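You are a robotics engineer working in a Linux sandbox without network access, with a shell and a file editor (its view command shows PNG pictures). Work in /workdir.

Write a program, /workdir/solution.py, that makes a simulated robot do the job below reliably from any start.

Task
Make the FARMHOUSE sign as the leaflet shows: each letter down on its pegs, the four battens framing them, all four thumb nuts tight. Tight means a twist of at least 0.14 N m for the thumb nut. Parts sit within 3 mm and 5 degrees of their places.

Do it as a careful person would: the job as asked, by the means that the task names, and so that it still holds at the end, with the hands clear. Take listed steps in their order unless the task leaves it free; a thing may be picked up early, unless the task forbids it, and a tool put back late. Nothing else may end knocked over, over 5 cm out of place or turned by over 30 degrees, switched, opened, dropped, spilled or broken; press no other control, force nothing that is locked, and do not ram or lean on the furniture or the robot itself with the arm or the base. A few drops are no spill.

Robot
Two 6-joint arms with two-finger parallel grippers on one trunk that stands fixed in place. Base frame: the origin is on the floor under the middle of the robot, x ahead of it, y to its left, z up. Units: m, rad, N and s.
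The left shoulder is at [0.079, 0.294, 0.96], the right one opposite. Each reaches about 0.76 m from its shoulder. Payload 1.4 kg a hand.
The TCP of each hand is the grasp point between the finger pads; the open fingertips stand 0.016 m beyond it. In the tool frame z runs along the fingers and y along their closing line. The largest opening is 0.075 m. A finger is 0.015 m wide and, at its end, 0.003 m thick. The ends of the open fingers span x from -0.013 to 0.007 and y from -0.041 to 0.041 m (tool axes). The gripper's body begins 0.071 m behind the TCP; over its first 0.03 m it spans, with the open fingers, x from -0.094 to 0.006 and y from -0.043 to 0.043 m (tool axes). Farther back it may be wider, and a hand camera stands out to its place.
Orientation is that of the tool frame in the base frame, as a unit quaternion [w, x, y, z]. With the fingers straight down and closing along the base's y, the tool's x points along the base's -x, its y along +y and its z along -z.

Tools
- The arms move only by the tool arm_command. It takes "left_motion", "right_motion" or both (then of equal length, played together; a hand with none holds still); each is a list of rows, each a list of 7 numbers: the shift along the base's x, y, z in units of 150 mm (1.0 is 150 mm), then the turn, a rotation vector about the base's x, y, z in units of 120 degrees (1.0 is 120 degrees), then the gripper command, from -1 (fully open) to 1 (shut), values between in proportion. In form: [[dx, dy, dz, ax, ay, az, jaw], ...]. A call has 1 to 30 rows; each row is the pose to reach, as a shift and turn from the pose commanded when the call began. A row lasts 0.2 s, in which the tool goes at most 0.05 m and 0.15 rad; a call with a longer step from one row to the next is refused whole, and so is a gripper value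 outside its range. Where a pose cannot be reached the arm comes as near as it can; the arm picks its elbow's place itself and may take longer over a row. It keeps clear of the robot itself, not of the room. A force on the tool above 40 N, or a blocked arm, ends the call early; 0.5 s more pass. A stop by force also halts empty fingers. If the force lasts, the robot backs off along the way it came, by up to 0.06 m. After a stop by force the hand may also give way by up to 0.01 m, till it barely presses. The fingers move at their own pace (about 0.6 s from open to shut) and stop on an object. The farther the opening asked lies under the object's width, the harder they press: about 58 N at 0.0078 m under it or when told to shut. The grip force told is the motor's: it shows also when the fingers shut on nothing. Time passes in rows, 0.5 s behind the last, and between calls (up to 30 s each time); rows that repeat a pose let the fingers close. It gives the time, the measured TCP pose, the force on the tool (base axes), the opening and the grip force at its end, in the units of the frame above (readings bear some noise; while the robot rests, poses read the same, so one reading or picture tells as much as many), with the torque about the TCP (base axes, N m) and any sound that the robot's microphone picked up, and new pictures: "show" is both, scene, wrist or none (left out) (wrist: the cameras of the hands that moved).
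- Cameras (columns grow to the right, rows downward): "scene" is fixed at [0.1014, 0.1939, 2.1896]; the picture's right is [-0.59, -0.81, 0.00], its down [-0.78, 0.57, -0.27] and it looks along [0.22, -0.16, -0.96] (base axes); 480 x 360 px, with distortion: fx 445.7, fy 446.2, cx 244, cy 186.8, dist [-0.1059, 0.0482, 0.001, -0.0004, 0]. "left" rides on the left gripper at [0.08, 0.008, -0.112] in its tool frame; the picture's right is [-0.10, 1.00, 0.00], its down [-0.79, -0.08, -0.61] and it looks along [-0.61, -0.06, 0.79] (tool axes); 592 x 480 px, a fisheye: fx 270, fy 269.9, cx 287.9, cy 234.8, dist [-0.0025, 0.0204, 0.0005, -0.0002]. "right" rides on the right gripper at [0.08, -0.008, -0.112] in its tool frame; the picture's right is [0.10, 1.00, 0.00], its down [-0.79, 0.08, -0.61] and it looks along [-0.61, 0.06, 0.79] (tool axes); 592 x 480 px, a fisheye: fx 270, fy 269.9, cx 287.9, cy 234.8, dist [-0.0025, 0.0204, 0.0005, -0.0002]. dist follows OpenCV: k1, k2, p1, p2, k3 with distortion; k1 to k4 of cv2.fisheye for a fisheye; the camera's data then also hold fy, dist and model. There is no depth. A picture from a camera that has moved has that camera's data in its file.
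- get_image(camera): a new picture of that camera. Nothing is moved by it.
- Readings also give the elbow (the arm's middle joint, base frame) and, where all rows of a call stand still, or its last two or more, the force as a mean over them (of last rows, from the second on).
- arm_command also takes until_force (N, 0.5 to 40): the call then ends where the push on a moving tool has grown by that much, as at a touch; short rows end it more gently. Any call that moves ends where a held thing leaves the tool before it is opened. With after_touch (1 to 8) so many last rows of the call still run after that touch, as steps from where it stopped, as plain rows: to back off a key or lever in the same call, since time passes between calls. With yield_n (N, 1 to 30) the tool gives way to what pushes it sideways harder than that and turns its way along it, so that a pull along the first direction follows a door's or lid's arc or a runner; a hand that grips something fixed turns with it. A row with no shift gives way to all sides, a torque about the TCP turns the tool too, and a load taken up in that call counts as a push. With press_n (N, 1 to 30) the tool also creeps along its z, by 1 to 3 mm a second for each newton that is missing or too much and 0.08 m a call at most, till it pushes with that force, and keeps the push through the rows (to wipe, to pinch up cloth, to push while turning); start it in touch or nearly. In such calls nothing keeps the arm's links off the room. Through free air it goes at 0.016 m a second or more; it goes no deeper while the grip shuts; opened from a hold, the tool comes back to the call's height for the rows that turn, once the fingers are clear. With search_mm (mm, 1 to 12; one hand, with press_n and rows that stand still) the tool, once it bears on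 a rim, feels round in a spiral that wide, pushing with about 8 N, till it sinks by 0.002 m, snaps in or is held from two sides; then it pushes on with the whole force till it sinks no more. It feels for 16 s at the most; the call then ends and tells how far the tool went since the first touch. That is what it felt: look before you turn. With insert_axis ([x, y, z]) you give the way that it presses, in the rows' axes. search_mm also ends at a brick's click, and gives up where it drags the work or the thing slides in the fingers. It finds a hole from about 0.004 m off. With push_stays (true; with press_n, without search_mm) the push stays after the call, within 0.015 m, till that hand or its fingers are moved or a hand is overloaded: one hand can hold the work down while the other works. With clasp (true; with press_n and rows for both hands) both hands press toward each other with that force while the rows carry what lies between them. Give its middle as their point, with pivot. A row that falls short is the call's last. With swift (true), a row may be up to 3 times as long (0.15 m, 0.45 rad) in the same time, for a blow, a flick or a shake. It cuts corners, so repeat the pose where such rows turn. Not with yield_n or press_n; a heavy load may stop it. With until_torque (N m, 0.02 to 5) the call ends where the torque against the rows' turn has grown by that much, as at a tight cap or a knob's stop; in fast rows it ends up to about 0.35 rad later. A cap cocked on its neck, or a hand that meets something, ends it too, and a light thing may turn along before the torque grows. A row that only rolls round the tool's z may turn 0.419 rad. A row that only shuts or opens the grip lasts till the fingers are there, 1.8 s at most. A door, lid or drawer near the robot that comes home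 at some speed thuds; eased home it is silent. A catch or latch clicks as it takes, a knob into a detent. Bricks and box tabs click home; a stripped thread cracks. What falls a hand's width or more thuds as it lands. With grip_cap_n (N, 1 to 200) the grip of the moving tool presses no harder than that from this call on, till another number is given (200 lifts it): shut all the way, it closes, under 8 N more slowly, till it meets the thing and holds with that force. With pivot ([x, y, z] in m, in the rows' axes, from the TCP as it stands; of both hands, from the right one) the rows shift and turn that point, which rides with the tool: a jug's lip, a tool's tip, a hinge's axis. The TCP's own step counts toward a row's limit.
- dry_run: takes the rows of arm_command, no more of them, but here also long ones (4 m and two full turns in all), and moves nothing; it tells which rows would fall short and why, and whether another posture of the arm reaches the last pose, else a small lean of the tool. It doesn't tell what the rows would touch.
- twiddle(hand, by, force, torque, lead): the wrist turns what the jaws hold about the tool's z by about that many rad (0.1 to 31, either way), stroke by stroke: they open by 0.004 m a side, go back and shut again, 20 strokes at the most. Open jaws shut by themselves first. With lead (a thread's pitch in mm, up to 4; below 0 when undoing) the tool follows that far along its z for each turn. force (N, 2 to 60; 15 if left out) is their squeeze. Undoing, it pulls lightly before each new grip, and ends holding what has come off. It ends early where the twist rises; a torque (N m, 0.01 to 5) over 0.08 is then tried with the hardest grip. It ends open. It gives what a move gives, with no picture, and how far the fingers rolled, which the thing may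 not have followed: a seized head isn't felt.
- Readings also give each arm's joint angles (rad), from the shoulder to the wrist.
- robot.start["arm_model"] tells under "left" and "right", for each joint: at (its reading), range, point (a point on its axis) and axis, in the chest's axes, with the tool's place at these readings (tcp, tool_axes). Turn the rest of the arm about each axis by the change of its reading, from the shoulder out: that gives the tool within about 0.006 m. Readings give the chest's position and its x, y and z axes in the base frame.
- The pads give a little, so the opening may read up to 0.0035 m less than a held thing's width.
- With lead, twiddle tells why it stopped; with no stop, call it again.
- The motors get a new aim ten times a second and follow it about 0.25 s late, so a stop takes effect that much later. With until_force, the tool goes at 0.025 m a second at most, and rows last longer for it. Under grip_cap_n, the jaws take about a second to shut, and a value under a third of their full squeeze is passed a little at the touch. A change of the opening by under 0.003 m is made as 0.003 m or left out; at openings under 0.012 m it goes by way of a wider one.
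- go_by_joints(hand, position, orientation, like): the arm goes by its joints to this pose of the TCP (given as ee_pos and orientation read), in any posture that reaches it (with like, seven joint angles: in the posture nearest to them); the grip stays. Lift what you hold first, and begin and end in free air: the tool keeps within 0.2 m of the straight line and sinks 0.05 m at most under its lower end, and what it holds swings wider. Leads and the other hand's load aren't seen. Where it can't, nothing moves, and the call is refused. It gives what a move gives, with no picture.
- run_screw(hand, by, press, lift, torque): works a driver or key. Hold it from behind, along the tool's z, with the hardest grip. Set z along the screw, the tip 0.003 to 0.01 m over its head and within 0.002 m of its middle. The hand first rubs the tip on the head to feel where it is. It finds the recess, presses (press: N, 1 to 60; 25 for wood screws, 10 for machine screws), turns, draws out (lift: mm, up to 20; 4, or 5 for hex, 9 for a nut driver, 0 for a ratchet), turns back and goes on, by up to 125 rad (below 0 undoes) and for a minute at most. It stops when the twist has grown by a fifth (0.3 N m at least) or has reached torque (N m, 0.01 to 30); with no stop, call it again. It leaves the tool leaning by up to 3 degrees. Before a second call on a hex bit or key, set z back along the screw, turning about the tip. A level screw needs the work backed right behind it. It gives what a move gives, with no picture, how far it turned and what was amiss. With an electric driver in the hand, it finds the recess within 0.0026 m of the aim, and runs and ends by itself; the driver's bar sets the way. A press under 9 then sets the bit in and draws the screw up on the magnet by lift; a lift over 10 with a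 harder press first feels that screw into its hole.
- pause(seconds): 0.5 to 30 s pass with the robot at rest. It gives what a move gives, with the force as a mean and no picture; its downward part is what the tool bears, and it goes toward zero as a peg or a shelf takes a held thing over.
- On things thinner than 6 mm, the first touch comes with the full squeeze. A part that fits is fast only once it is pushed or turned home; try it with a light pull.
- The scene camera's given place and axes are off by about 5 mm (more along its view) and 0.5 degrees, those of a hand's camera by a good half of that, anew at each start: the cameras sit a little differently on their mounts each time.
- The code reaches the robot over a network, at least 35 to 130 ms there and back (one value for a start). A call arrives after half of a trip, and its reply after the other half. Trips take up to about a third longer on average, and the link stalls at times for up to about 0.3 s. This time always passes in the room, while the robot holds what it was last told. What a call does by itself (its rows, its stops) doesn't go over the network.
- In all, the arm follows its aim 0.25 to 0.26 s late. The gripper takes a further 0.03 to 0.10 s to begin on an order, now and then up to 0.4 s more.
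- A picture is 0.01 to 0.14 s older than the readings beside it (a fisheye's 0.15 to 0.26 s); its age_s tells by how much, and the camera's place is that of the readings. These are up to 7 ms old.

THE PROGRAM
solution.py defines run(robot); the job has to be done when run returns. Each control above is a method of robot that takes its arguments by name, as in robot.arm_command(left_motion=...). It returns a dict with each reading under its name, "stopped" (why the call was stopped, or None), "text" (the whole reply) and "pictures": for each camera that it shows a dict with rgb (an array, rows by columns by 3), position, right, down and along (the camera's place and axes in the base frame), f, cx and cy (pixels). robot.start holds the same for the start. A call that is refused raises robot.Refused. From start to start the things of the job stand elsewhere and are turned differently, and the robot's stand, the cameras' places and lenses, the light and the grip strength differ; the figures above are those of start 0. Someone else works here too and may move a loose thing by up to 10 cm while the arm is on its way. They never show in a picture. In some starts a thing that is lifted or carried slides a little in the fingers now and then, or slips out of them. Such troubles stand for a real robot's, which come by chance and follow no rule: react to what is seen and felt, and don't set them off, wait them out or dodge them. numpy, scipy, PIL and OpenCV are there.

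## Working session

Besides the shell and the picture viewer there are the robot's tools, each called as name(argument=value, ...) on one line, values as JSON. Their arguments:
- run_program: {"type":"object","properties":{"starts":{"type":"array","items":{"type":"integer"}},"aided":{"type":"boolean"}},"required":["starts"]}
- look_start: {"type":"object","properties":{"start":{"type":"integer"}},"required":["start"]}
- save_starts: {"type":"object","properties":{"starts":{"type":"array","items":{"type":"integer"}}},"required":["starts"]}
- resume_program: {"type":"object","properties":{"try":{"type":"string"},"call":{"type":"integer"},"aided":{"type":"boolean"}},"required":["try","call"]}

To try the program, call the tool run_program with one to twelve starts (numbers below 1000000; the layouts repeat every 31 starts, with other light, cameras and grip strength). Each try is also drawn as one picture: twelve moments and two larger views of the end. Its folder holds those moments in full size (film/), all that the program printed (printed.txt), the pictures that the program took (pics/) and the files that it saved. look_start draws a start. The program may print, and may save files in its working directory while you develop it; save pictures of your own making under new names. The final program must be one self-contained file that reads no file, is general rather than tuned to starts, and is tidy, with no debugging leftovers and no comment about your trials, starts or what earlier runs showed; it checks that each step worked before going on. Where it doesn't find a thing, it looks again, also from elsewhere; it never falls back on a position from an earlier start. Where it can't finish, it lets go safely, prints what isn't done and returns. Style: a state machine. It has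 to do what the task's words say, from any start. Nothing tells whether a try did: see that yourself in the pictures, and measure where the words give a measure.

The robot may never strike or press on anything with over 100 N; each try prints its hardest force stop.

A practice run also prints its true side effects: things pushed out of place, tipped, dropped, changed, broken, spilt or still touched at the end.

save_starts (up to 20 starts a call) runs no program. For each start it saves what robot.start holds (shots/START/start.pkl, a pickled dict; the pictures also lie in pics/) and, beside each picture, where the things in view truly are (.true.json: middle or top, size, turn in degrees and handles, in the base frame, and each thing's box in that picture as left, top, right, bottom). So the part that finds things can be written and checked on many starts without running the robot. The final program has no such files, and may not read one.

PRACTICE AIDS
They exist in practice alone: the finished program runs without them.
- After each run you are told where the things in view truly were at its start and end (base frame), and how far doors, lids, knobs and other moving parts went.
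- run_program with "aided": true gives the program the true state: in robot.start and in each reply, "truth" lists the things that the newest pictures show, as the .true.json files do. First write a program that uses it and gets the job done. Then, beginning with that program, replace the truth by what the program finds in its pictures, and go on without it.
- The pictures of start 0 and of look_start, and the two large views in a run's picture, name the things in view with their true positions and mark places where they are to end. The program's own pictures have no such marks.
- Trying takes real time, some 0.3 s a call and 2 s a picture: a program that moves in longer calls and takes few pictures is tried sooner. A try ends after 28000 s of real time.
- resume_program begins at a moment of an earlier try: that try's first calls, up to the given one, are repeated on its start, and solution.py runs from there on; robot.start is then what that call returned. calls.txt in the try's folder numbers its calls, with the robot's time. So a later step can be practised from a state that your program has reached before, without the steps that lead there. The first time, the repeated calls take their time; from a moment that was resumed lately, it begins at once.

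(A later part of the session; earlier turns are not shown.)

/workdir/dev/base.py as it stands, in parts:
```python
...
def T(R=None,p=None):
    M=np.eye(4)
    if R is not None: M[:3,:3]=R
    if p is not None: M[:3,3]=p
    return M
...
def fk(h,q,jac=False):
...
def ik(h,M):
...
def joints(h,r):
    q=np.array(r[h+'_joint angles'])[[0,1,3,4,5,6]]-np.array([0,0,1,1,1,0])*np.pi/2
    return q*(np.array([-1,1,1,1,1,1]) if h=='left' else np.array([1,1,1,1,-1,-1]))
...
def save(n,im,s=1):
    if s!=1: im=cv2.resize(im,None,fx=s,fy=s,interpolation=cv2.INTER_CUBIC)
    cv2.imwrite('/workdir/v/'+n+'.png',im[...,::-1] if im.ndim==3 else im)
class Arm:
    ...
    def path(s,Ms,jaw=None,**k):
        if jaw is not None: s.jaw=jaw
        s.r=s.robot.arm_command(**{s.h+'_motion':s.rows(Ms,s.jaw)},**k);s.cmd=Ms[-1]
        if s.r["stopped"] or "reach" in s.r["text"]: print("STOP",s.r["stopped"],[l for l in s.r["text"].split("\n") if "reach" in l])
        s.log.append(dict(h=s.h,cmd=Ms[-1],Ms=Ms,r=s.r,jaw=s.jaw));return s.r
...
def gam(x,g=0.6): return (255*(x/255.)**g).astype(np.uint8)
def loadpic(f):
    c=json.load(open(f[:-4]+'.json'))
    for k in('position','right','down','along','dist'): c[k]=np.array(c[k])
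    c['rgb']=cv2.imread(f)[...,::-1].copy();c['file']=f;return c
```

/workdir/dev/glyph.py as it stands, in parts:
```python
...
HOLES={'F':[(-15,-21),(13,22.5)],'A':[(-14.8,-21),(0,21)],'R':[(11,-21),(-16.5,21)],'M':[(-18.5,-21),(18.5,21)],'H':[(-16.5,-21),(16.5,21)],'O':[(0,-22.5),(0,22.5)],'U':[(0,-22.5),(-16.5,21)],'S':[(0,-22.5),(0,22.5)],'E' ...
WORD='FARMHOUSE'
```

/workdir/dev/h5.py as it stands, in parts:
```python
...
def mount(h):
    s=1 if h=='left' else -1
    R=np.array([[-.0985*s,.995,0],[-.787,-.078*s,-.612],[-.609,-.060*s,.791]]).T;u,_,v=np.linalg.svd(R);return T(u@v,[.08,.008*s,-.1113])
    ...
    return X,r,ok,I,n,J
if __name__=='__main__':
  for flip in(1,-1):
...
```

View /workdir/v/s4.png

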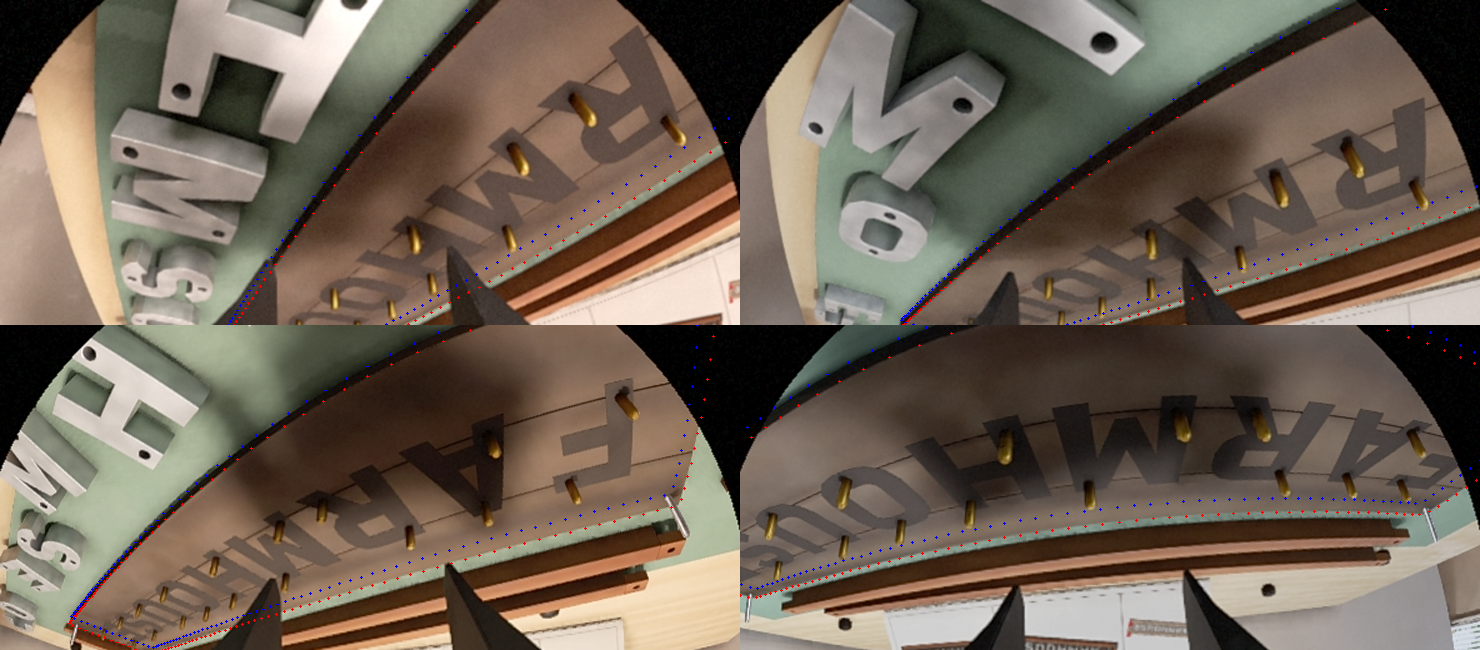

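```bash
cd /workdir/dev; cat > s5.py <<'E'
from base import *
def st(f):
    im=cv2.GaussianBlur(cv2.imread(f)[...,::-1].astype(np.float32),(0,0),1.5)+1
    r,b=im[...,0]/im[...,1],im[...,2]/im[...,1];g=im[...,1]
    mat=(r<0.93)&(b<0.95)&(g>50);wood=(r>1.03)&(r<1.35)&(b<0.85)&(g>130);bat=(r>1.5)&(r<2.2)&(g>60);fing=np.zeros_like(mat);fing[420:470,260:340]=1
    return ' '.join('%s %5d %.2f %.2f %3d|'%(n,m.sum(),np.median(r[m]),np.median(b[m]),np.median(g[m])) if m.sum()>20 else n+' -' for n,m in(('mat',mat),('wood',wood),('bat',bat),('hand',fing)))
for f in sorted(glob.glob('../runs/006_start15/pics/*_left.png'))[:7]: print(st(f))
print()
for s in range(0,31,3):
    for h in('left','right'): print(st(f'../shots/{s}/pics/000_{h}.png'))
E
python s5.py; python - <<'E'
import sys; sys.path.insert(0,'/workdir/dev')
from base import *
for d in ('006_start15','007_start18'):
  log=pickle.load(open(f'/workdir/runs/{d}/log.pkl','rb'))
  E=[];Tq=[]
  for l in log:
    h=l['h'];q=joints(h,l['r']);c=ik(h,l['cmd']);M,J=fk(h,q,True)
    E.append(c-q);Tq.append(J.T@np.r_[l['r'][h+'_force'],l['r'][h+'_moment']])
  E=np.array(E);Tq=np.array(Tq)
  for j in range(6):
    a,b=np.polyfit(E[:,j],Tq[:,j],1);print(d,j,round(a,1),round(b,2),np.std(Tq[:,j]-a*E[:,j]-b).round(2),'e>0',np.percentile(E[:,j],[5,20,80,95]).round(3))
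E
```

```text
mat 11778 0.92 0.79 135| wood 37855 1.22 0.76 204| bat  6544 1.82 0.64  95| hand  4000 1.25 0.90  36|
mat  2439 0.93 0.78 126| wood 42172 1.22 0.76 201| bat  7799 1.85 0.64 105| hand  4000 1.27 0.85  26|
mat   734 0.93 0.79 140| wood 30496 1.22 0.77 188| bat  8226 1.84 0.63 100| hand  4000 1.29 0.84  23|
mat   120 0.93 0.79 155| wood 28873 1.18 0.77 214| bat 12158 1.85 0.62 104| hand  4000 1.26 0.86  26|
mat   347 0.93 0.80 138| wood 27754 1.19 0.78 211| bat 14579 1.86 0.62 102| hand  4000 1.26 0.86  26|
mat   480 0.93 0.79 134| wood 25699 1.22 0.78 195| bat 14142 1.84 0.63  99| hand  4000 1.28 0.84  22|
mat   484 0.92 0.75  59| wood 14397 1.20 0.79 201| bat  8894 1.75 0.66 103| hand  4000 1.27 0.85  23|

mat 38290 0.78 0.89 116| wood 33040 1.12 0.81 177| bat  3946 1.65 0.69  81| hand  4000 1.02 1.05  17|
mat 27520 0.81 0.88 120| wood 22009 1.15 0.79 158| bat  1787 1.65 0.69  82| hand  4000 1.04 1.02  29|
mat 33851 0.86 0.86 157| wood 19162 1.13 0.80 178| bat  3091 1.81 0.60  74| hand  4000 1.24 0.97  18|
mat 35871 0.86 0.88 162| wood 19696 1.12 0.82 187| bat  2368 1.63 0.63  81| hand  4000 1.16 1.01  22|
mat 28691 0.87 0.81 140| wood 20484 1.18 0.74 164| bat  2351 1.69 0.64  85| hand  4000 1.26 0.88  13|
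mat 25545 0.89 0.81 146| wood 24036 1.19 0.74 170| bat  2282 1.70 0.64  90| hand  4000 1.28 0.90  22|
mat 21065 0.88 0.88 151| wood 15155 1.15 0.82 173| bat  3650 1.78 0.67  76| hand  4000 1.24 0.94  21|
mat 24780 0.86 0.86 162| wood 21766 1.12 0.81 184| bat  2548 1.72 0.64  73| hand  4000 1.10 0.95  35|
mat 31389 0.86 0.85 142| wood 21060 1.16 0.80 177| bat  4392 1.74 0.65  80| hand  4000 1.21 0.97  22|
mat 34620 0.84 0.84 135| wood 27898 1.14 0.78 168| bat  2837 1.63 0.67  90| hand  4000 1.11 0.99  29|
mat 11778 0.92 0.79 135| wood 37855 1.22 0.76 204| bat  6544 1.82 0.64  95| hand  4000 1.25 0.90  36|
mat 32646 0.87 0.83 142| wood 31179 1.17 0.76 186| bat  3847 1.70 0.66  97| hand  4000 1.17 0.92  31|
mat 27718 0.89 0.78 140| wood 47650 1.19 0.77 165| bat  4296 1.73 0.61  88| hand  4000 1.30 0.78  13|
mat 38096 0.87 0.79 149| wood 64099 1.15 0.77 173| bat  4430 1.66 0.63  97| hand  4000 1.21 0.84  15|
mat 25783 0.87 0.87 159| wood 19824 1.16 0.80 189| bat  3506 1.68 0.67  91| hand  4000 1.15 1.14  16|
mat 36137 0.85 0.89 154| wood 25539 1.13 0.82 190| bat  3434 1.63 0.69  90| hand  4000 1.14 1.07  17|
mat 17411 0.92 0.79 153| wood 47942 1.19 0.80 166| bat  3785 1.73 0.62  91| hand  4000 1.34 0.83  13|
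mat    40 0.93 0.72  68| wood 63258 1.21 0.77 179| bat  2778 1.58 0.63  93| hand  4000 1.39 0.83  18|
mat 19069 0.90 0.85 157| wood 22643 1.18 0.80 181| bat  4271 1.77 0.64  89| hand  4000 1.26 0.94  28|
mat 28339 0.88 0.84 149| wood 30397 1.15 0.78 173| bat  2905 1.67 0.63  83| hand  4000 1.26 0.88  22|
mat 34663 0.80 0.88 123| wood 21239 1.06 0.82 173| bat  5996 1.82 0.59  79| hand  4000 1.05 0.98  36|
mat 31581 0.86 0.81 135| wood 40114 1.13 0.77 179| bat  3037 1.62 0.65  90| hand  4000 1.12 0.90  39|
006_start15 0 -36.5 0.06 0.26 e>0 [-0.005 -0.003  0.003  0.005]
006_start15 1 10.2 0.11 0.73 e>0 [-0.032 -0.028  0.027  0.029]
006_start15 2 -110.6 0.29 0.82 e>0 [-0.026 -0.016  0.012  0.017]
006_start15 3 56.3 0.64 0.88 e>0 [-0.029 -0.025  0.016  0.023]
006_start15 4 -3.6 -0.01 0.13 e>0 [-0.024 -0.018  0.016  0.018]
006_start15 5 -8.7 0.01 0.13 e>0 [-0.017 -0.015  0.016  0.019]
007_start18 0 -28.3 0.01 0.33 e>0 [-0.006 -0.005  0.004  0.008]
007_start18 1 25.7 0.27 0.63 e>0 [-0.036 -0.028  0.025  0.035]
007_start18 2 -98.3 0.04 1.45 e>0 [-0.032 -0.017  0.014  0.021]
007_start18 3 62.2 0.7 1.57 e>0 [-0.025 -0.02   0.012  0.023]
007_start18 4 -6.3 -0.0 0.12 e>0 [-0.017 -0.015  0.013  0.016]
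007_start18 5 -6.0 -0.01 0.18 e>0 [-0.016 -0.014  0.01   0.014]
```

```bash
mkdir -p /workdir/src; cd /workdir/src; cat > p1_geometry.py <<'E'
"""Builds the FARMHOUSE sign: nine letters, two short battens, two long battens, four thumb nuts.

Every part is found in the hand cameras' pictures, measured again in the fingers and steered onto
its pegs or studs against the board as the same picture shows it. Lengths are in metres and angles
in radians; the shapes of the parts are written in millimetres.
"""
import cv2
import numpy as np
from numpy.linalg import norm

MM = 0.001
DEG = np.pi / 180
UP = np.array([0.0, 0.0, 1.0])
SIDES = ("left", "right")


# ---------------------------------------------------------------- rigid motions

def turn(vector):
    return cv2.Rodrigues(np.asarray(vector, float))[0]


def turn_vector(R):
    w = np.array([R[2, 1] - R[1, 2], R[0, 2] - R[2, 0], R[1, 0] - R[0, 1]]) / 2
    sine, cosine = norm(w), (np.trace(R) - 1) / 2
    if cosine < -0.99:
        return cv2.Rodrigues(R)[0].ravel()
    return w * (np.arctan2(sine, cosine) / sine if sine > 1e-12 else 1.0)


def frame(R=None, at=None):
    M = np.eye(4)
    if R is not None:
        M[:3, :3] = R
    if at is not None:
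        M[:3, 3] = at
    return M


def shift(x=0.0, y=0.0, z=0.0):
    return frame(at=(x, y, z))


def flat(x, y, z, yaw):
    return frame(turn(UP * yaw), (x, y, z))


def small(d):
    """The motion for six numbers: a shift and a turn vector."""
    return frame(turn(d[3:6]), d[:3])


def six(M):
    return np.r_[M[:3, 3], turn_vector(M[:3, :3])]


def inverse(M):
    return frame(M[:3, :3].T, -M[:3, :3].T @ M[:3, 3])


def apply(M, points):
    return np.asarray(points) @ M[:3, :3].T + M[:3, 3]


def between(A, B, share):
    R = turn(share * turn_vector(B[:3, :3] @ A[:3, :3].T)) @ A[:3, :3]
    return frame(R, A[:3, 3] + share * (B[:3, 3] - A[:3, 3]))


def yaw_of(M):
    return np.arctan2(M[1, 0], M[0, 0])


def tilt_of(M):
    return np.arccos(np.clip(M[2, 2], -1, 1))


def wrap(angle):
    return (angle + np.pi) % (2 * np.pi) - np.pi


def unit(v):
    return v / (norm(v, axis=-1, keepdims=True) + 1e-12)


def quaternion(R):
    v = turn_vector(R)
    return [float(a) for a in np.r_[np.cos(norm(v) / 2), unit(v) * np.sin(norm(v) / 2)]]


# ---------------------------------------------------------------- the arm's links

DOWN = np.diag([-1.0, 1.0, -1.0])
JOINT_AXES = np.array([[0, 0, 1], [0, 1, 0], [0, 1, 0], [0, 1, 0], [1, 0, 0], [0, 0, 1]], float)
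JOINT_POINTS = np.array([[60, 0, 0], [80, 0, 0], [80, 0, 264], [325, 0, 324], [325, 0, 250], [325, 0, 250]]) * MM
TOOL_AT_ZERO = frame(DOWN, np.array([281, 0, 83.7]) * MM)
SHOULDER = {"left": np.array([0, 0.3, 0.96]), "right": np.array([0, -0.3, 0.96])}
UPPER_ARM, FOREARM, WRIST = 0.264, np.hypot(0.245, 0.06), 0.074
ELBOW_STRAIGHT = -np.arctan2(0.245, 0.06)
JOINT_LOW = np.array([-1.9, -1.0, ELBOW_STRAIGHT + 0.16, -88 * DEG, -88 * DEG, -118 * DEG])
JOINT_HIGH = np.array([1.9, 1.9, 1.3, 88 * DEG, 88 * DEG, 118 * DEG])


def forward(side, q, with_jacobian=False):
    M = frame(at=SHOULDER[side])
    axes, points = [], []
    for axis, point, angle in zip(JOINT_AXES, JOINT_POINTS, q):
        axes.append(M[:3, :3] @ axis)
        points.append(apply(M, point))
        R = turn(axis * angle)
        M = M @ frame(R, point - R @ point)
    M = M @ TOOL_AT_ZERO
    if not with_jacobian:
        return M
    return M, np.vstack([np.cross(axes, M[:3, 3] - np.array(points)).T, np.transpose(axes)])


def backward(side, M):
    """The joint angles of a tool pose, elbow up; beyond its reach the arm is taken as stretched."""
    R = M[:3, :3] @ DOWN
    wrist = M[:3, 3] - SHOULDER[side] + R @ (JOINT_POINTS[5] - TOOL_AT_ZERO[:3, 3]) - JOINT_POINTS[0]
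    swing = np.arctan2(wrist[1], wrist[0])
    Q = turn(-swing * UP) @ R
    pitch = np.arctan2(Q[0, 2], Q[2, 2])
    x = np.hypot(wrist[0], wrist[1]) - 0.02 + WRIST * np.sin(pitch)
    z = wrist[2] + WRIST * np.cos(pitch)
    a, b = UPPER_ARM, FOREARM
    d = np.clip(np.hypot(x, z), 0.05, a + b - 1e-9)
    shoulder = np.arctan2(x, z) - np.arccos((a * a + d * d - b * b) / (2 * a * d))
    elbow = np.pi - np.arccos((a * a + b * b - d * d) / (2 * a * b)) + ELBOW_STRAIGHT
    return np.array([swing, shoulder, elbow, pitch - shoulder - elbow,
                     -np.arcsin(np.clip(Q[1, 2], -1, 1)), np.arctan2(Q[1, 0], Q[1, 1])])


def pointing(yaw, pitch=0.0, lean=0.0):
    """Fingers down, the camera looking toward yaw; pitch lifts the fingers that way, lean sideways."""
    return turn(UP * yaw) @ turn([0, -pitch, 0]) @ turn([lean, 0, 0]) @ DOWN


E
cat > p2_shapes.py <<'E'
# ---------------------------------------------------------------- the shapes of the parts

RED, GREEN, TIN, ORANGE, BRASS, LIGHT, DIM = range(7)
ALWAYS, NEAR_SIDE, FAR_SIDE = 0, 1, -1


def arc(x, y, radius, start, end, pieces):
    angles = np.linspace(start, end, pieces + 1) * DEG
    return list(zip(x + radius * np.cos(angles), y + radius * np.sin(angles)))


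def twice(points):
    return points + [(-x, -y) for x, y in points]


def box(length, width, x=0.0):
    return [(x + a * length / 2, b * width / 2) for a, b in ((-1, -1), (1, -1), (1, 1), (-1, 1))]


def edges_along(points, channel, step, margin=1.0, when=ALWAYS, closed=True):
    """Samples of a line in mm, as rows: place, direction, channel, when it shows.

    In the picture the channel has to rise toward the line's right, as seen from above.
    """
    points = np.asarray(points, float)
    rows = []
    for a, b in zip(points if closed else points[:-1], np.roll(points, -1, 0)):
        length = norm(b - a)
        end = min(margin, length / 2)
        count = max(1, round((length - 2 * end) / step))
        for s in end + (np.arange(count) + 0.5) * (length - 2 * end) / count:
            rows.append(np.r_[(a + s / length * (b - a)) * MM, (b - a) / length, channel, when])
    return np.array(rows)


def at_height(points, z):
    return np.c_[np.asarray(points, float), np.full(len(points), z)]


def hole_edges(x, y, z, channel):
    return edges_along(at_height(arc(x, y, HOLE / 2, 360, 0, 10)[:-1], z), channel, 2.0)


def moved(edges, M):
    return np.c_[apply(M, edges[:, :3]), edges[:, 3:6] @ M[:3, :3].T, edges[:, 6:]]


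class Shape:
    """An outline drawn out to a height, with its origin in the middle."""

    GRID, BORDER = 0.5, 12.0

    def __init__(self, name, kind, loops, height, holes, grips, symmetric=False):
        self.name, self.kind, self.loops, self.symmetric = name, kind, loops, symmetric
        self.height = height * MM
        self.holes = np.array(holes, float) * MM
        self.grips = grips
        self.outline = np.array(loops[0], float) * MM
        self.radius = norm(self.outline, axis=1).max()
        self.corner = np.array(loops[0], float).min(0) - self.BORDER
        columns, rows = (-2 * self.corner / self.GRID + 1).astype(int)
        inside = np.zeros((rows, columns), np.uint8)
        polygons = [np.int32((np.array(loop) - self.corner) / self.GRID * 16) for loop in loops]
        cv2.fillPoly(inside, polygons, 1, shift=4)
        gap = cv2.distanceTransform(1 - inside, cv2.DIST_L2, 5) - cv2.distanceTransform(inside, cv2.DIST_L2, 5)
        self.gaps = gap * self.GRID * MM
        self.edges = None

    def gap(self, points):
        """The distance of points from the solid, below zero within it."""
        cell = (points[..., :2] / MM - self.corner) / self.GRID
        near = np.clip(cell, 0, np.array(self.gaps.shape[::-1]) - 1)
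        index = np.rint(near).astype(int)
        level = self.gaps[index[..., 1], index[..., 0]] + norm(cell - near, axis=-1) * self.GRID * MM
        return np.maximum(level, np.abs(points[..., 2]) - self.height / 2)

    def corners(self):
        return np.vstack([at_height(self.outline, z * self.height / 2) for z in (-1, 1)])


WORD = "FARMHOUSE"
HOLE = 6.0
LETTER_PITCH, LETTER_HEIGHT = 60.0, 16.0
BATTEN_WIDTH, BATTEN_HEIGHT = 20.0, 18.0
BOARD_LENGTH, BOARD_WIDTH, BOARD_HEIGHT = 600.0, 134.0, 10.0
STUD_X, STUD_Y = 290.0, 57.0
PEG_HEIGHT, PEG_RADIUS = 13.5 * MM, 2.4 * MM
STUD_HEIGHT, STUD_RADIUS = 26.0 * MM, 2.5 * MM
MAT_HEIGHT = 8.0 * MM

HALF_S = ([(21.3, 17)] + arc(5, 11.2, 17.9, 40, 90, 3) + arc(-5, 11.2, 17.9, 90, 270, 10)
          + arc(5, -11.4, 5, 90, -90, 4) + [(-5, -16.4), (-8.5, -15), (-10.2, -12.2)])
BOWL = arc(-5, -11, 18, 180, 270, 3) + arc(5, -11, 18, 270, 360, 3)
INNER_BOWL = arc(5, -11, 5, 360, 270, 2) + arc(-5, -11, 5, 270, 180, 2)
OUTLINES = {
    "F": [[(-21.5, -29), (-8.5, -29), (-8.5, -8), (14.5, -8), (14.5, 4), (-8.5, 4), (-8.5, 16), (21.5, 16),
           (21.5, 29), (-21.5, 29)]],
    "A": [[(-24, -29), (-10, -29), (-7.25, -18), (7.25, -18), (10, -29), (24, -29), (8, 29), (-8, 29)],
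          [(4.5, -7), (-4.5, -7), (0, 11)]],
    "R": [[(-23, -29), (-10, -29), (-10, -8), (-4, -8), (8, -29), (23, -29), (10.4, -7.1)]
          + arc(7, 6, 14, -60, 0, 2) + arc(7, 15, 14, 0, 90, 3) + [(-23, 29)],
          [(7, 4), (-10, 4), (-10, 17), (7, 17)]],
    "M": [[(-25, -29), (-12.5, -29), (-12.5, 4), (-4, -19), (4, -19), (12.5, 4), (12.5, -29), (25, -29),
           (25, 29), (10, 29), (0, 0), (-10, 29), (-25, 29)]],
    "H": [twice([(-23, -29), (-10, -29), (-10, -6), (10, -6), (10, -29), (23, -29)])],
    "O": [twice(BOWL), twice(INNER_BOWL)],
    "U": [BOWL + [(23, 29), (10, 29)] + INNER_BOWL + [(-10, 29), (-23, 29)]],
    "S": [twice(HALF_S)],
    "E": [[(-21.5, -29), (21.5, -29), (21.5, -16), (-8.5, -16), (-8.5, -6), (14.5, -6), (14.5, 6), (-8.5, 6),
           (-8.5, 16), (21.5, 16), (21.5, 29), (-21.5, 29)]],
}
LETTER_HOLES = {
    "F": [(-15, -21), (13.5, 22.5)], "A": [(-14.8, -21), (0, 21)], "R": [(10.8, -21), (-16.5, 21)],
    "M": [(-19, -21), (18, 22)], "H": [(-16.5, -21), (16.5, 21)], "O": [(0, -22.5), (0, 22.5)],
    "U": [(0, -22.5), (-16.5, 21)], "S": [(0, -22.5), (0, 22.5)], "E": [(14, -22.5), (14, 22.5)],
}
# A grip is: x and y of its middle, the direction in which the fingers close (degrees), its width.
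LETTER_GRIPS = {
    "F": [(-3.5, -2, 0, 36), (-15, 0, 90, 58)],
    "A": [(0, -4, 0, 37)],
    "R": [(-1, 9, 0, 44), (-16, 0, 90, 58)],
    "M": [(0, 0, 0, 50), (-18.5, 0, 90, 58), (18.5, 0, 90, 58)],
    "H": [(0, 0, 0, 46), (-16.5, 0, 90, 58), (16.5, 0, 90, 58)],
    "O": [(0, 0, 0, 46), (0, 0, 90, 58)],
    "U": [(0, 0, 0, 46)],
    "S": [(0, 0, 90, 58)],
    "E": [(-3.5, 0, 0, 36), (-3, 0, 90, 58)],
}


def letter_shape(name):
    shape = Shape(name, "letter", OUTLINES[name], LETTER_HEIGHT, LETTER_HOLES[name], LETTER_GRIPS[name],
                  symmetric=name in "HOS")
    top = LETTER_HEIGHT / 2
    shape.edges = np.vstack([edges_along(at_height(loop, top), TIN, 2.0) for loop in shape.loops]
                            + [hole_edges(x, y, top, TIN) for x, y in LETTER_HOLES[name]])
    return shape


LETTERS = {name: letter_shape(name) for name in WORD}


def letter_place(name):
    """Where a letter belongs, in the board's frame: its top's middle, x along the word."""
    return shift((WORD.index(name) - 4) * LETTER_PITCH * MM, 0, LETTER_HEIGHT * MM / 2)


BOARD = Shape("board", "board", [box(BOARD_LENGTH, BOARD_WIDTH)], BOARD_HEIGHT, [], [])
BOARD.edges = np.vstack(
    [edges_along(at_height(np.array(loop) + letter_place(name)[:2, 3] / MM, 0), RED, 3.0, 1.5)
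     for name in WORD for loop in OUTLINES[name]]
    + [edges_along(at_height(BOARD.loops[0], 0), GREEN, 4.0, 3.0, FAR_SIDE),
       edges_along(at_height(BOARD.loops[0], -BOARD_HEIGHT), GREEN, 4.0, 3.0, NEAR_SIDE)])
PEGS = np.vstack([apply(letter_place(name), at_height(LETTERS[name].holes, -LETTER_HEIGHT * MM / 2)) for name in WORD])
STUDS = np.array([[a * STUD_X, b * STUD_Y, 0] for a in (-1, 1) for b in (-1, 1)]) * MM


def post_edges(feet, radius, low, high, channel, eye):
    """The two sides of upright round posts, as they show from the eye."""
    rows = []
    for foot in feet:
        toward = unit((eye - foot) * [1, 1, 0])
        across = np.cross(UP, toward)
        for z in np.arange(low, high, 2 * MM):
            for sign in (1, -1):
                rows.append(np.r_[foot + sign * radius * across + z * UP, sign * UP, channel, ALWAYS])
    return np.array(rows).reshape(-1, 8)


# One finger in the tool's frame, with the jaws shut: the outer edge on the camera's side, and the
# far edge of its pad.
FINGER_BACK = np.array([(6.5, 2.0, 15.6), (6.5, 2.9, 12), (6.5, 4.9, 0), (6.5, 7, -12), (6.5, 12.9, -26),
                        (6.5, 18.2, -38), (6.5, 24, -56)])
FINGER_PAD = np.array([(4.5, 0, 16), (-4.5, 0, 16), (-8.5, 0, 13), (-21.5, 0.4, -0.5), (-35.5, 1.3, -16),
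                       (-52, 2.2, -34)])


def finger_edges(opening):
    rows = []
    for sign in (1, -1):
        for line, way in ((FINGER_BACK[:-1], -sign), (FINGER_PAD[:-1], sign)):
            line = (line + [0, opening / MM / 2, 0]) * [1, sign, 1]
            rows.append(edges_along(line[::way], LIGHT, 1.5, 0.3, closed=False))
    return np.vstack(rows)


def nominal_mount(side):
    """The hand camera in the tool's frame."""
    s = 1 if side == "left" else -1
    u, _, v = np.linalg.svd(np.array([[-0.0985 * s, 0.995, 0], [-0.787, -0.078 * s, -0.612],
                                      [-0.609, -0.060 * s, 0.791]]).T)
    return frame(u @ v, (0.08, 0.008 * s, -0.1113))


E
cat > p3_view.py <<'E'
# ---------------------------------------------------------------- pictures

def sample(image, pixels):
    grid = pixels.astype(np.float32).reshape(len(pixels), -1, 2)
    values = cv2.remap(image, grid[..., 0], grid[..., 1], cv2.INTER_CUBIC)
    return values.reshape(pixels.shape[:-1] + image.shape[2:])


class Fit:
    """A pose found in a picture, with the share of its edges that agree and their number."""

    def __init__(self, pose, share=0.0, count=0, information=None):
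        self.pose, self.share, self.count, self.information = pose, share, count, information


class View:
    """A picture of a hand camera, with the pose of the tool that carries the camera."""

    def __init__(self, picture, tool, mount, opening, gains):
        self.lens = picture
        self.tool, self.mount, self.opening = tool, mount, opening
        self.rgb = cv2.GaussianBlur(np.asarray(picture["rgb"], np.float32), (0, 0), 0.6) * np.float32(gains)
        r, g, b = cv2.split(self.rgb)
        self.channels = {RED: r, GREEN: g, TIN: -b, ORANGE: 1.5 * (g - r), BRASS: 2 * b - r - g,
                         LIGHT: (r + g + b) / 3, DIM: -r}
        self.level = cv2.GaussianBlur(self.channels[LIGHT], (0, 0), 1.5) + 15

    @property
    def camera(self):
        return self.tool @ self.mount

    @property
    def eye(self):
        return self.camera[:3, 3]

    def project(self, points):
        """Pixels of points in the camera's frame."""
        k = self.lens["dist"]
        off = np.hypot(points[..., 0], points[..., 1]) + 1e-12
        angle = np.arctan2(off, points[..., 2])
        a2 = angle * angle
        scale = angle * (1 + a2 * (k[0] + a2 * (k[1] + a2 * (k[2] + a2 * k[3])))) / off
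        return np.stack([points[..., 0] * scale * self.lens["f"] + self.lens["cx"],
                         points[..., 1] * scale * self.lens["fy"] + self.lens["cy"]], -1)

    def pixels(self, points):
        return self.project(apply(inverse(self.camera), points))

    def inside(self, pixels, margin=4):
        rows, columns = self.rgb.shape[:2]
        u, v = pixels[..., 0], pixels[..., 1]
        return ((u > margin) & (u < columns - margin) & (v > margin) & (v < rows - margin)
                & (np.hypot(u - self.lens["cx"], v - self.lens["cy"]) < 1.11 * self.lens["f"] - margin))

    def past_fingers(self, points, margin=0.01):
        """Which points, in the tool's frame, the hand does not hide."""
        eye = self.mount[:3, 3]

        def bearing(p):
            d = p - eye
            return np.arctan2(-d[..., 0], d[..., 2]), d[..., 1] / (np.hypot(d[..., 0], d[..., 2]) + 1e-9)

        ahead, across = bearing(points)
        free = ahead < 50 * DEG
        for sign in (1, -1):
            lines = [bearing((line * MM + [0, self.opening / 2, 0]) * [1, sign, 1])
                     for line in (FINGER_BACK, FINGER_PAD, FINGER_BACK * [1, 0, 1])]
            spans = np.array([np.interp(ahead, *line) for line in lines])
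            free &= ~((ahead > lines[0][0][0] - margin) & (across > spans.min(0) - margin)
                      & (across < spans.max(0) + margin))
        return free

    def shows(self, points, solids=()):
        """Which points lie in the picture, hidden neither by the hand nor by (shape, pose) solids."""
        seen = self.inside(self.pixels(points)) & self.past_fingers(apply(inverse(self.tool), points))
        for shape, pose in solids:
            which = np.flatnonzero(seen)
            start, eye = apply(inverse(pose), points[which]), apply(inverse(pose), self.eye)
            way = unit(eye - start)
            reach = shape.radius + shape.height
            near = norm(np.cross(start, way), axis=1) < reach
            which, start, way = which[near], start[near], way[near]
            rise = np.where(np.abs(way[:, 2]) < 0.2, 0.2, way[:, 2])
            heights = np.linspace(-0.5, 0.5, 9) * shape.height
            along = np.maximum((heights - start[:, 2:]) / rise[:, None], 0)
            seen[which] = shape.gap(start[:, None] + along[..., None] * way[:, None]).min(1) > 1.5 * MM
        return seen

    def visible_edges(self, edges, pose, solids=()):
        world = moved(edges, pose)
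        facing = np.sign((np.cross(world[:, 3:6], pose[:3, 2]) * (self.eye - world[:, :3])).sum(1))
        keep = (edges[:, 7] == ALWAYS) | (edges[:, 7] == facing)
        return edges[keep][self.shows(world[keep, :3], solids)]

    def search(self, edges, X, reach):
        """Looks across each edge, at X in the camera's frame, for the step in its channel."""
        points = apply(X, edges[:, :3])
        at = self.project(points)
        along = unit(self.project(points + 1e-4 * edges[:, 3:6] @ X[:3, :3].T) - at)
        across = np.c_[-along[:, 1], along[:, 0]]
        steps = np.arange(-reach - 1.5, reach + 1.6, 0.5)
        lines = at[:, None] + steps[None, :, None] * across[:, None]
        profile = np.zeros(lines.shape[:2], np.float32)
        for channel in np.unique(edges[:, 6]):
            own = edges[:, 6] == channel
            for offset in (-1, 0, 1):
                profile[own] += sample(self.channels[channel], lines[own] + offset * along[own, None]) / 3
        slope, steps = profile[:, 4:] - profile[:, :-4], steps[2:-2]
        peak = (slope[:, 1:-1] >= slope[:, :-2]) & (slope[:, 1:-1] >= slope[:, 2:])
        merit = np.where(peak, slope[:, 1:-1], 0) * np.exp(-0.5 * (steps[1:-1] / reach) ** 2)
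        best, row = merit.argmax(1) + 1, np.arange(len(edges))
        a, b, c = slope[row, best - 1], slope[row, best], slope[row, best + 1]
        offset = steps[best] + np.clip(0.25 * (a - c) / np.minimum(a - 2 * b + c, -1e-6), -0.5, 0.5)
        found = at + offset[:, None] * across
        contrast = b / sample(self.level, found[:, None])[:, 0]
        weight = np.clip(contrast / 0.12, 0, 1) * (contrast > 0.04) * peak[row, best - 1] * self.inside(found)
        return found, across, weight

    def align(self, edges, X, prior, reaches, start=None):
        """Moves edges from X in the camera's frame onto the picture; prior weighs the move."""
        pose = X if start is None else start
        if len(edges) < 8:
            return Fit(pose, information=np.zeros((6, 6)))
        points = edges[:, :3]
        families = edges[:, 6:7] == np.unique(edges[:, 6])
        swell = np.zeros(families.shape[1])
        stiffness = np.diag(np.r_[np.zeros(6), np.full(len(swell), 4.0)])
        stiffness[:6, :6] = prior
        for reach in reaches:
            found, across, weight = self.search(edges, pose, reach)
            for step in range(3):
                seen = apply(pose, points)
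                at = self.project(seen)
                slopes = np.stack([((self.project(seen + 1e-5 * axis) - at) * across).sum(1) / 1e-5
                                   for axis in pose[:3, :3].T], 1)
                J = np.c_[slopes, np.cross(points, slopes), families]
                error = ((found - at) * across).sum(1) - families @ swell
                spread = max(0.4, 0.35 * reach * 0.65 ** step)
                w = weight / (1 + (error / spread) ** 2) ** 1.5 / max(0.7, spread) ** 2
                H = J.T @ (J * w[:, None])
                d = np.linalg.solve(H + stiffness, J.T @ (w * error) - stiffness @ np.r_[six(inverse(X) @ pose), swell])
                pose, swell = pose @ small(d), swell + d[6:]
        agree = (np.abs(error) < 0.9) & (weight > 0)
        information = H[:6, :6] - H[:6, 6:] @ np.linalg.solve((H + stiffness)[6:, 6:], H[6:, :6])
        return Fit(pose, agree.mean(), int(agree.sum()), information)

    def fit(self, edges, pose, spread, reaches, solids=(), start=None):
        """Fits edges near a pose in the base frame; spread is its doubt, in its own axes."""
        to_camera = inverse(self.camera)
        prior = np.diag(1 / np.square(spread))
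        fit = Fit(pose if start is None else start)
        for part in (reaches[:-2], reaches[-2:]):
            if len(part):
                shown = self.visible_edges(edges, fit.pose, solids)
                fit = self.align(shown, to_camera @ pose, prior, part, to_camera @ fit.pose)
                fit.pose = self.camera @ fit.pose
        return fit

    def from_above(self, xs, ys, z):
        """The picture laid onto a level grid, and where that grid is in sight."""
        x, y = np.meshgrid(xs, ys)
        points = np.stack([x, y, np.full_like(x, z)], -1)
        pixels = self.pixels(points)
        seen = self.inside(pixels) & self.past_fingers(apply(inverse(self.tool), points), 0.02)
        return sample(self.rgb, pixels), seen


E
cat > ../dev/dv.py <<'E'
import glob,pickle,json,sys,time
for _f in sorted(glob.glob('/workdir/src/p[0-9]*.py')): exec(compile(open(_f).read(),_f,'exec'))
from base import save,gam,loadpic,truth,campose
np.set_printoptions(precision=4,suppress=True,linewidth=170)
def draw(view,items,s=2,crop=None,g=0.7):
    im=cv2.resize(gam(np.asarray(view.lens['rgb']),g),None,fx=s,fy=s,interpolation=cv2.INTER_CUBIC)
    for pts,col in items:
        for u in view.pixels(pts):
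            if abs(u).max()<2000: cv2.circle(im,tuple((((u+.5)*s-.5)*4).round().astype(int)),3,col,-1,cv2.LINE_AA,2)
    if crop is not None:
        u=view.pixels(np.asarray(crop[0],float));im=cv2.getRectSubPix(im,crop[1],(float(u[0]*s),float(u[1]*s)))
    return im
def tile(ims,n):
    ims=list(ims)+[ims[0]*0]*(-len(ims)%n);return np.vstack([np.hstack(ims[i:i+n]) for i in range(0,len(ims),n)])
E
cd ../dev; cat > t1.py <<'E'
from dv import *
res=[]
for st in range(31):
  for h in SIDES:
    c=loadpic(f'../shots/{st}/pics/000_{h}.png');m=nominal_mount(h);v=View(c,np.eye(4),m,0.075,[1,1,1]);t=time.time()
    f=v.align(finger_edges(0.075),inverse(m),np.diag([4e4]*3+[1e10]*3),(14,8,4,2,2));res.append(np.r_[(m@f.pose)[:3,3]*1000,f.share,time.time()-t])
res=np.array(res);print(res.mean(0),res.std(0),res.min(0),res.max(0));print(res[:8])
E
python t1.py
```

```text
[ 0.3325 -0.0037 -0.1184  0.9365  0.0088] [2.5262 1.4624 2.8431 0.0394 0.0006] [-5.5765 -2.9855 -7.1061  0.8028  0.0078] [6.9885 3.8657 5.8097 0.993  0.01  ]
[[-2.6433  1.1518 -0.1936  0.9296  0.0096]
 [-0.5467 -2.1591  5.2687  0.9437  0.0096]
 [ 2.748   0.4587 -2.7197  0.9437  0.0094]
 [ 6.9885 -2.8293 -3.3303  0.9225  0.0087]
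 [-2.1584  0.3262  2.7729  0.9648  0.0091]
 [-0.9614 -2.3206  0.0553  0.9437  0.0085]
 [ 1.2897  3.0395 -0.4033  0.9859  0.0098]
 [ 1.9646  0.0809  0.24    0.9648  0.0093]]
```

```bash
cd /workdir/dev; cat > t2.py <<'E'
from dv import *
res=pickle.load(open('poses2.pkl','rb'));V=[]
for d,R in res.items():
    if not R: continue
    log=pickle.load(open(f'/workdir/runs/{d}/log.pkl','rb'))
    for o in R:
        l=log[o['i']];h=o['h'];c=l['r']['pictures'][h];m=nominal_mount(h)
        v=View(c,np.eye(4),m,l['r'][h+'_opening'],[1,1,1]);f=v.align(finger_edges(v.opening),inverse(m),np.diag([4e4]*3+[1e10]*3),(14,8,4,2,2))
        v.mount=inverse(f.pose);v.tool=inverse(o['X'])@f.pose
        e=BOARD.edges[BOARD.edges[:,6]==RED]
        f=v.fit(e,np.eye(4),[.01]*3+[.1]*3,(3,2,2));v.tool=inverse(f.pose)@v.tool
        if f.share>0.6 and f.count>120: V.append((d,c,v.tool,v.mount,v.opening))
pickle.dump(V,open('views.pkl','wb'));print(len(V))
E
python t2.py; cat > t3.py <<'E'
from dv import *
V=[(d,View(c,t,m,o,[1,1,1])) for d,c,t,m,o in pickle.load(open('views.pkl','rb'))]
def resid(v,e,pose=np.eye(4),reach=3):
    X=inverse(v.camera)@pose;f,n,w=v.search(e,X,reach);s=apply(X,e[:,:3]);at=v.project(s)
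    J=np.stack([((v.project(s+1e-5*a)-at)*n).sum(1)/1e-5 for a in X[:3,:3].T],1);return ((f-at)*n).sum(1),J,w
def rls(A,r,w):
    x=np.zeros(A.shape[1])
    for i in range(8):
        ww=w/(1+((r-A@x)/0.5)**2);x=np.linalg.solve(A.T@(A*ww[:,None])+1e-6*np.eye(len(x)),A.T@(ww*r))
    return x
if __name__=='__main__':
  for name,feet,rad,lo,hi,ch in [(WORD[i//2],PEGS[i],PEG_RADIUS,2*MM,10*MM,BRASS) for i in range(18)]+[('stud',s,STUD_RADIUS,10*MM,24*MM,TIN) for s in STUDS]:
    A=[];R=[];W=[]
    for d,v in V:
        if norm(v.eye-feet)>0.25: continue
        e=post_edges([feet],rad,lo,hi,ch,v.eye);e=e[v.shows(e[:,:3])]
        if len(e)<4: continue
        r,J,w=resid(v,e);out=unit((e[:,:3]-feet)*[1,1,0]);A.append(np.c_[J[:,:2],(J*out).sum(1)]);R.append(r);W.append(w)
    if A: x=rls(np.vstack(A),np.concatenate(R),np.concatenate(W));print(name,len(A),((feet[:2]+x[:2]-(letter_place(name)[:2,3] if name in WORD else 0))*1000).round(2),round((rad+x[2])*2000,2))
  e0=BOARD.edges[BOARD.edges[:,6]==GREEN];A=[];R=[];W=[]
  for d,v in V:
    e=v.visible_edges(e0,np.eye(4));e=e[norm(e[:,:3]-v.eye,axis=1)<0.25]
    if len(e)<4: continue
    r,J,w=resid(v,e);end=abs(e[:,4])>.5;A.append(np.c_[J[:,0]*np.sign(e[:,0])*end,J[:,1]*np.sign(e[:,1])*~end,-J[:,2]*(e[:,7]==NEAR_SIDE),np.ones(len(e))]);R.append(r);W.append(w)
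  print(rls(np.vstack(A),np.concatenate(R),np.concatenate(W))*[1000,1000,1000,1])
  ims=[]
  for feet in list(PEGS[[0,2,4,6,8,10]])+list(STUDS[[0,2]]):
    c=[(norm(v.eye-feet)/norm((v.eye-feet)[:2])**.7,i) for i,(d,v) in enumerate(V) if v.shows(np.array([feet,feet+UP*.03])).all()]
    for _,i in sorted(c)[:2]:
        v=V[i][1];a=np.cross(UP,unit((v.eye-feet)*[1,1,0]));s,z=np.meshgrid(np.arange(-8,8,.1),np.arange(30,-4,-.1))
        im=gam(sample(np.asarray(v.lens['rgb']),v.pixels(feet+MM*(s[...,None]*a+z[...,None]*UP))))
        for k in range(0,30,2): cv2.line(im,(0,300-10*k),(14 if k%10==0 else 6,300-10*k),(255,0,0))
        d=v.eye-feet;cv2.putText(im,'%d'%(np.arctan2(d[2],norm(d[:2]))/DEG),(20,20),0,0.6,(255,0,0),2);ims.append(im)
  save('t3',tile(ims,8))
E
python t3.py
```

```text
104
F 34 [-15.05 -21.05] 4.42
F 39 [12.57 22.82] 4.39
A 39 [-15.32 -20.75] 4.13
A 46 [-0.27 21.04] 5.16
R 52 [ 10.6  -20.81] 3.8
R 56 [-17.01  21.76] 3.58
M 56 [-19.14 -20.81] 3.53
M 51 [17.7  22.46] 3.64
H 37 [-16.56 -21.07] 4.25
H 50 [16.23 21.56] 3.64
O 36 [ -0.37 -22.86] 3.69
O 51 [-0.34 22.58] 3.84
U 34 [ -0.2  -22.62] 3.71
U 43 [-16.71  21.2 ] 4.0
S 22 [ -0.17 -22.54] 3.37
S 30 [-0.42 22.66] 3.81
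E 11 [ 13.48 -22.4 ] 3.46
E 12 [13.57 22.31] 4.16
stud 33 [-290.1   -56.81] 5.15
stud 20 [-290.07   56.68] 5.79
stud 8 [289.92 -56.96] 5.04
stud 6 [289.12  56.49] 3.18
[ 0.7078  0.9313 -0.4763 -1.1925]
```

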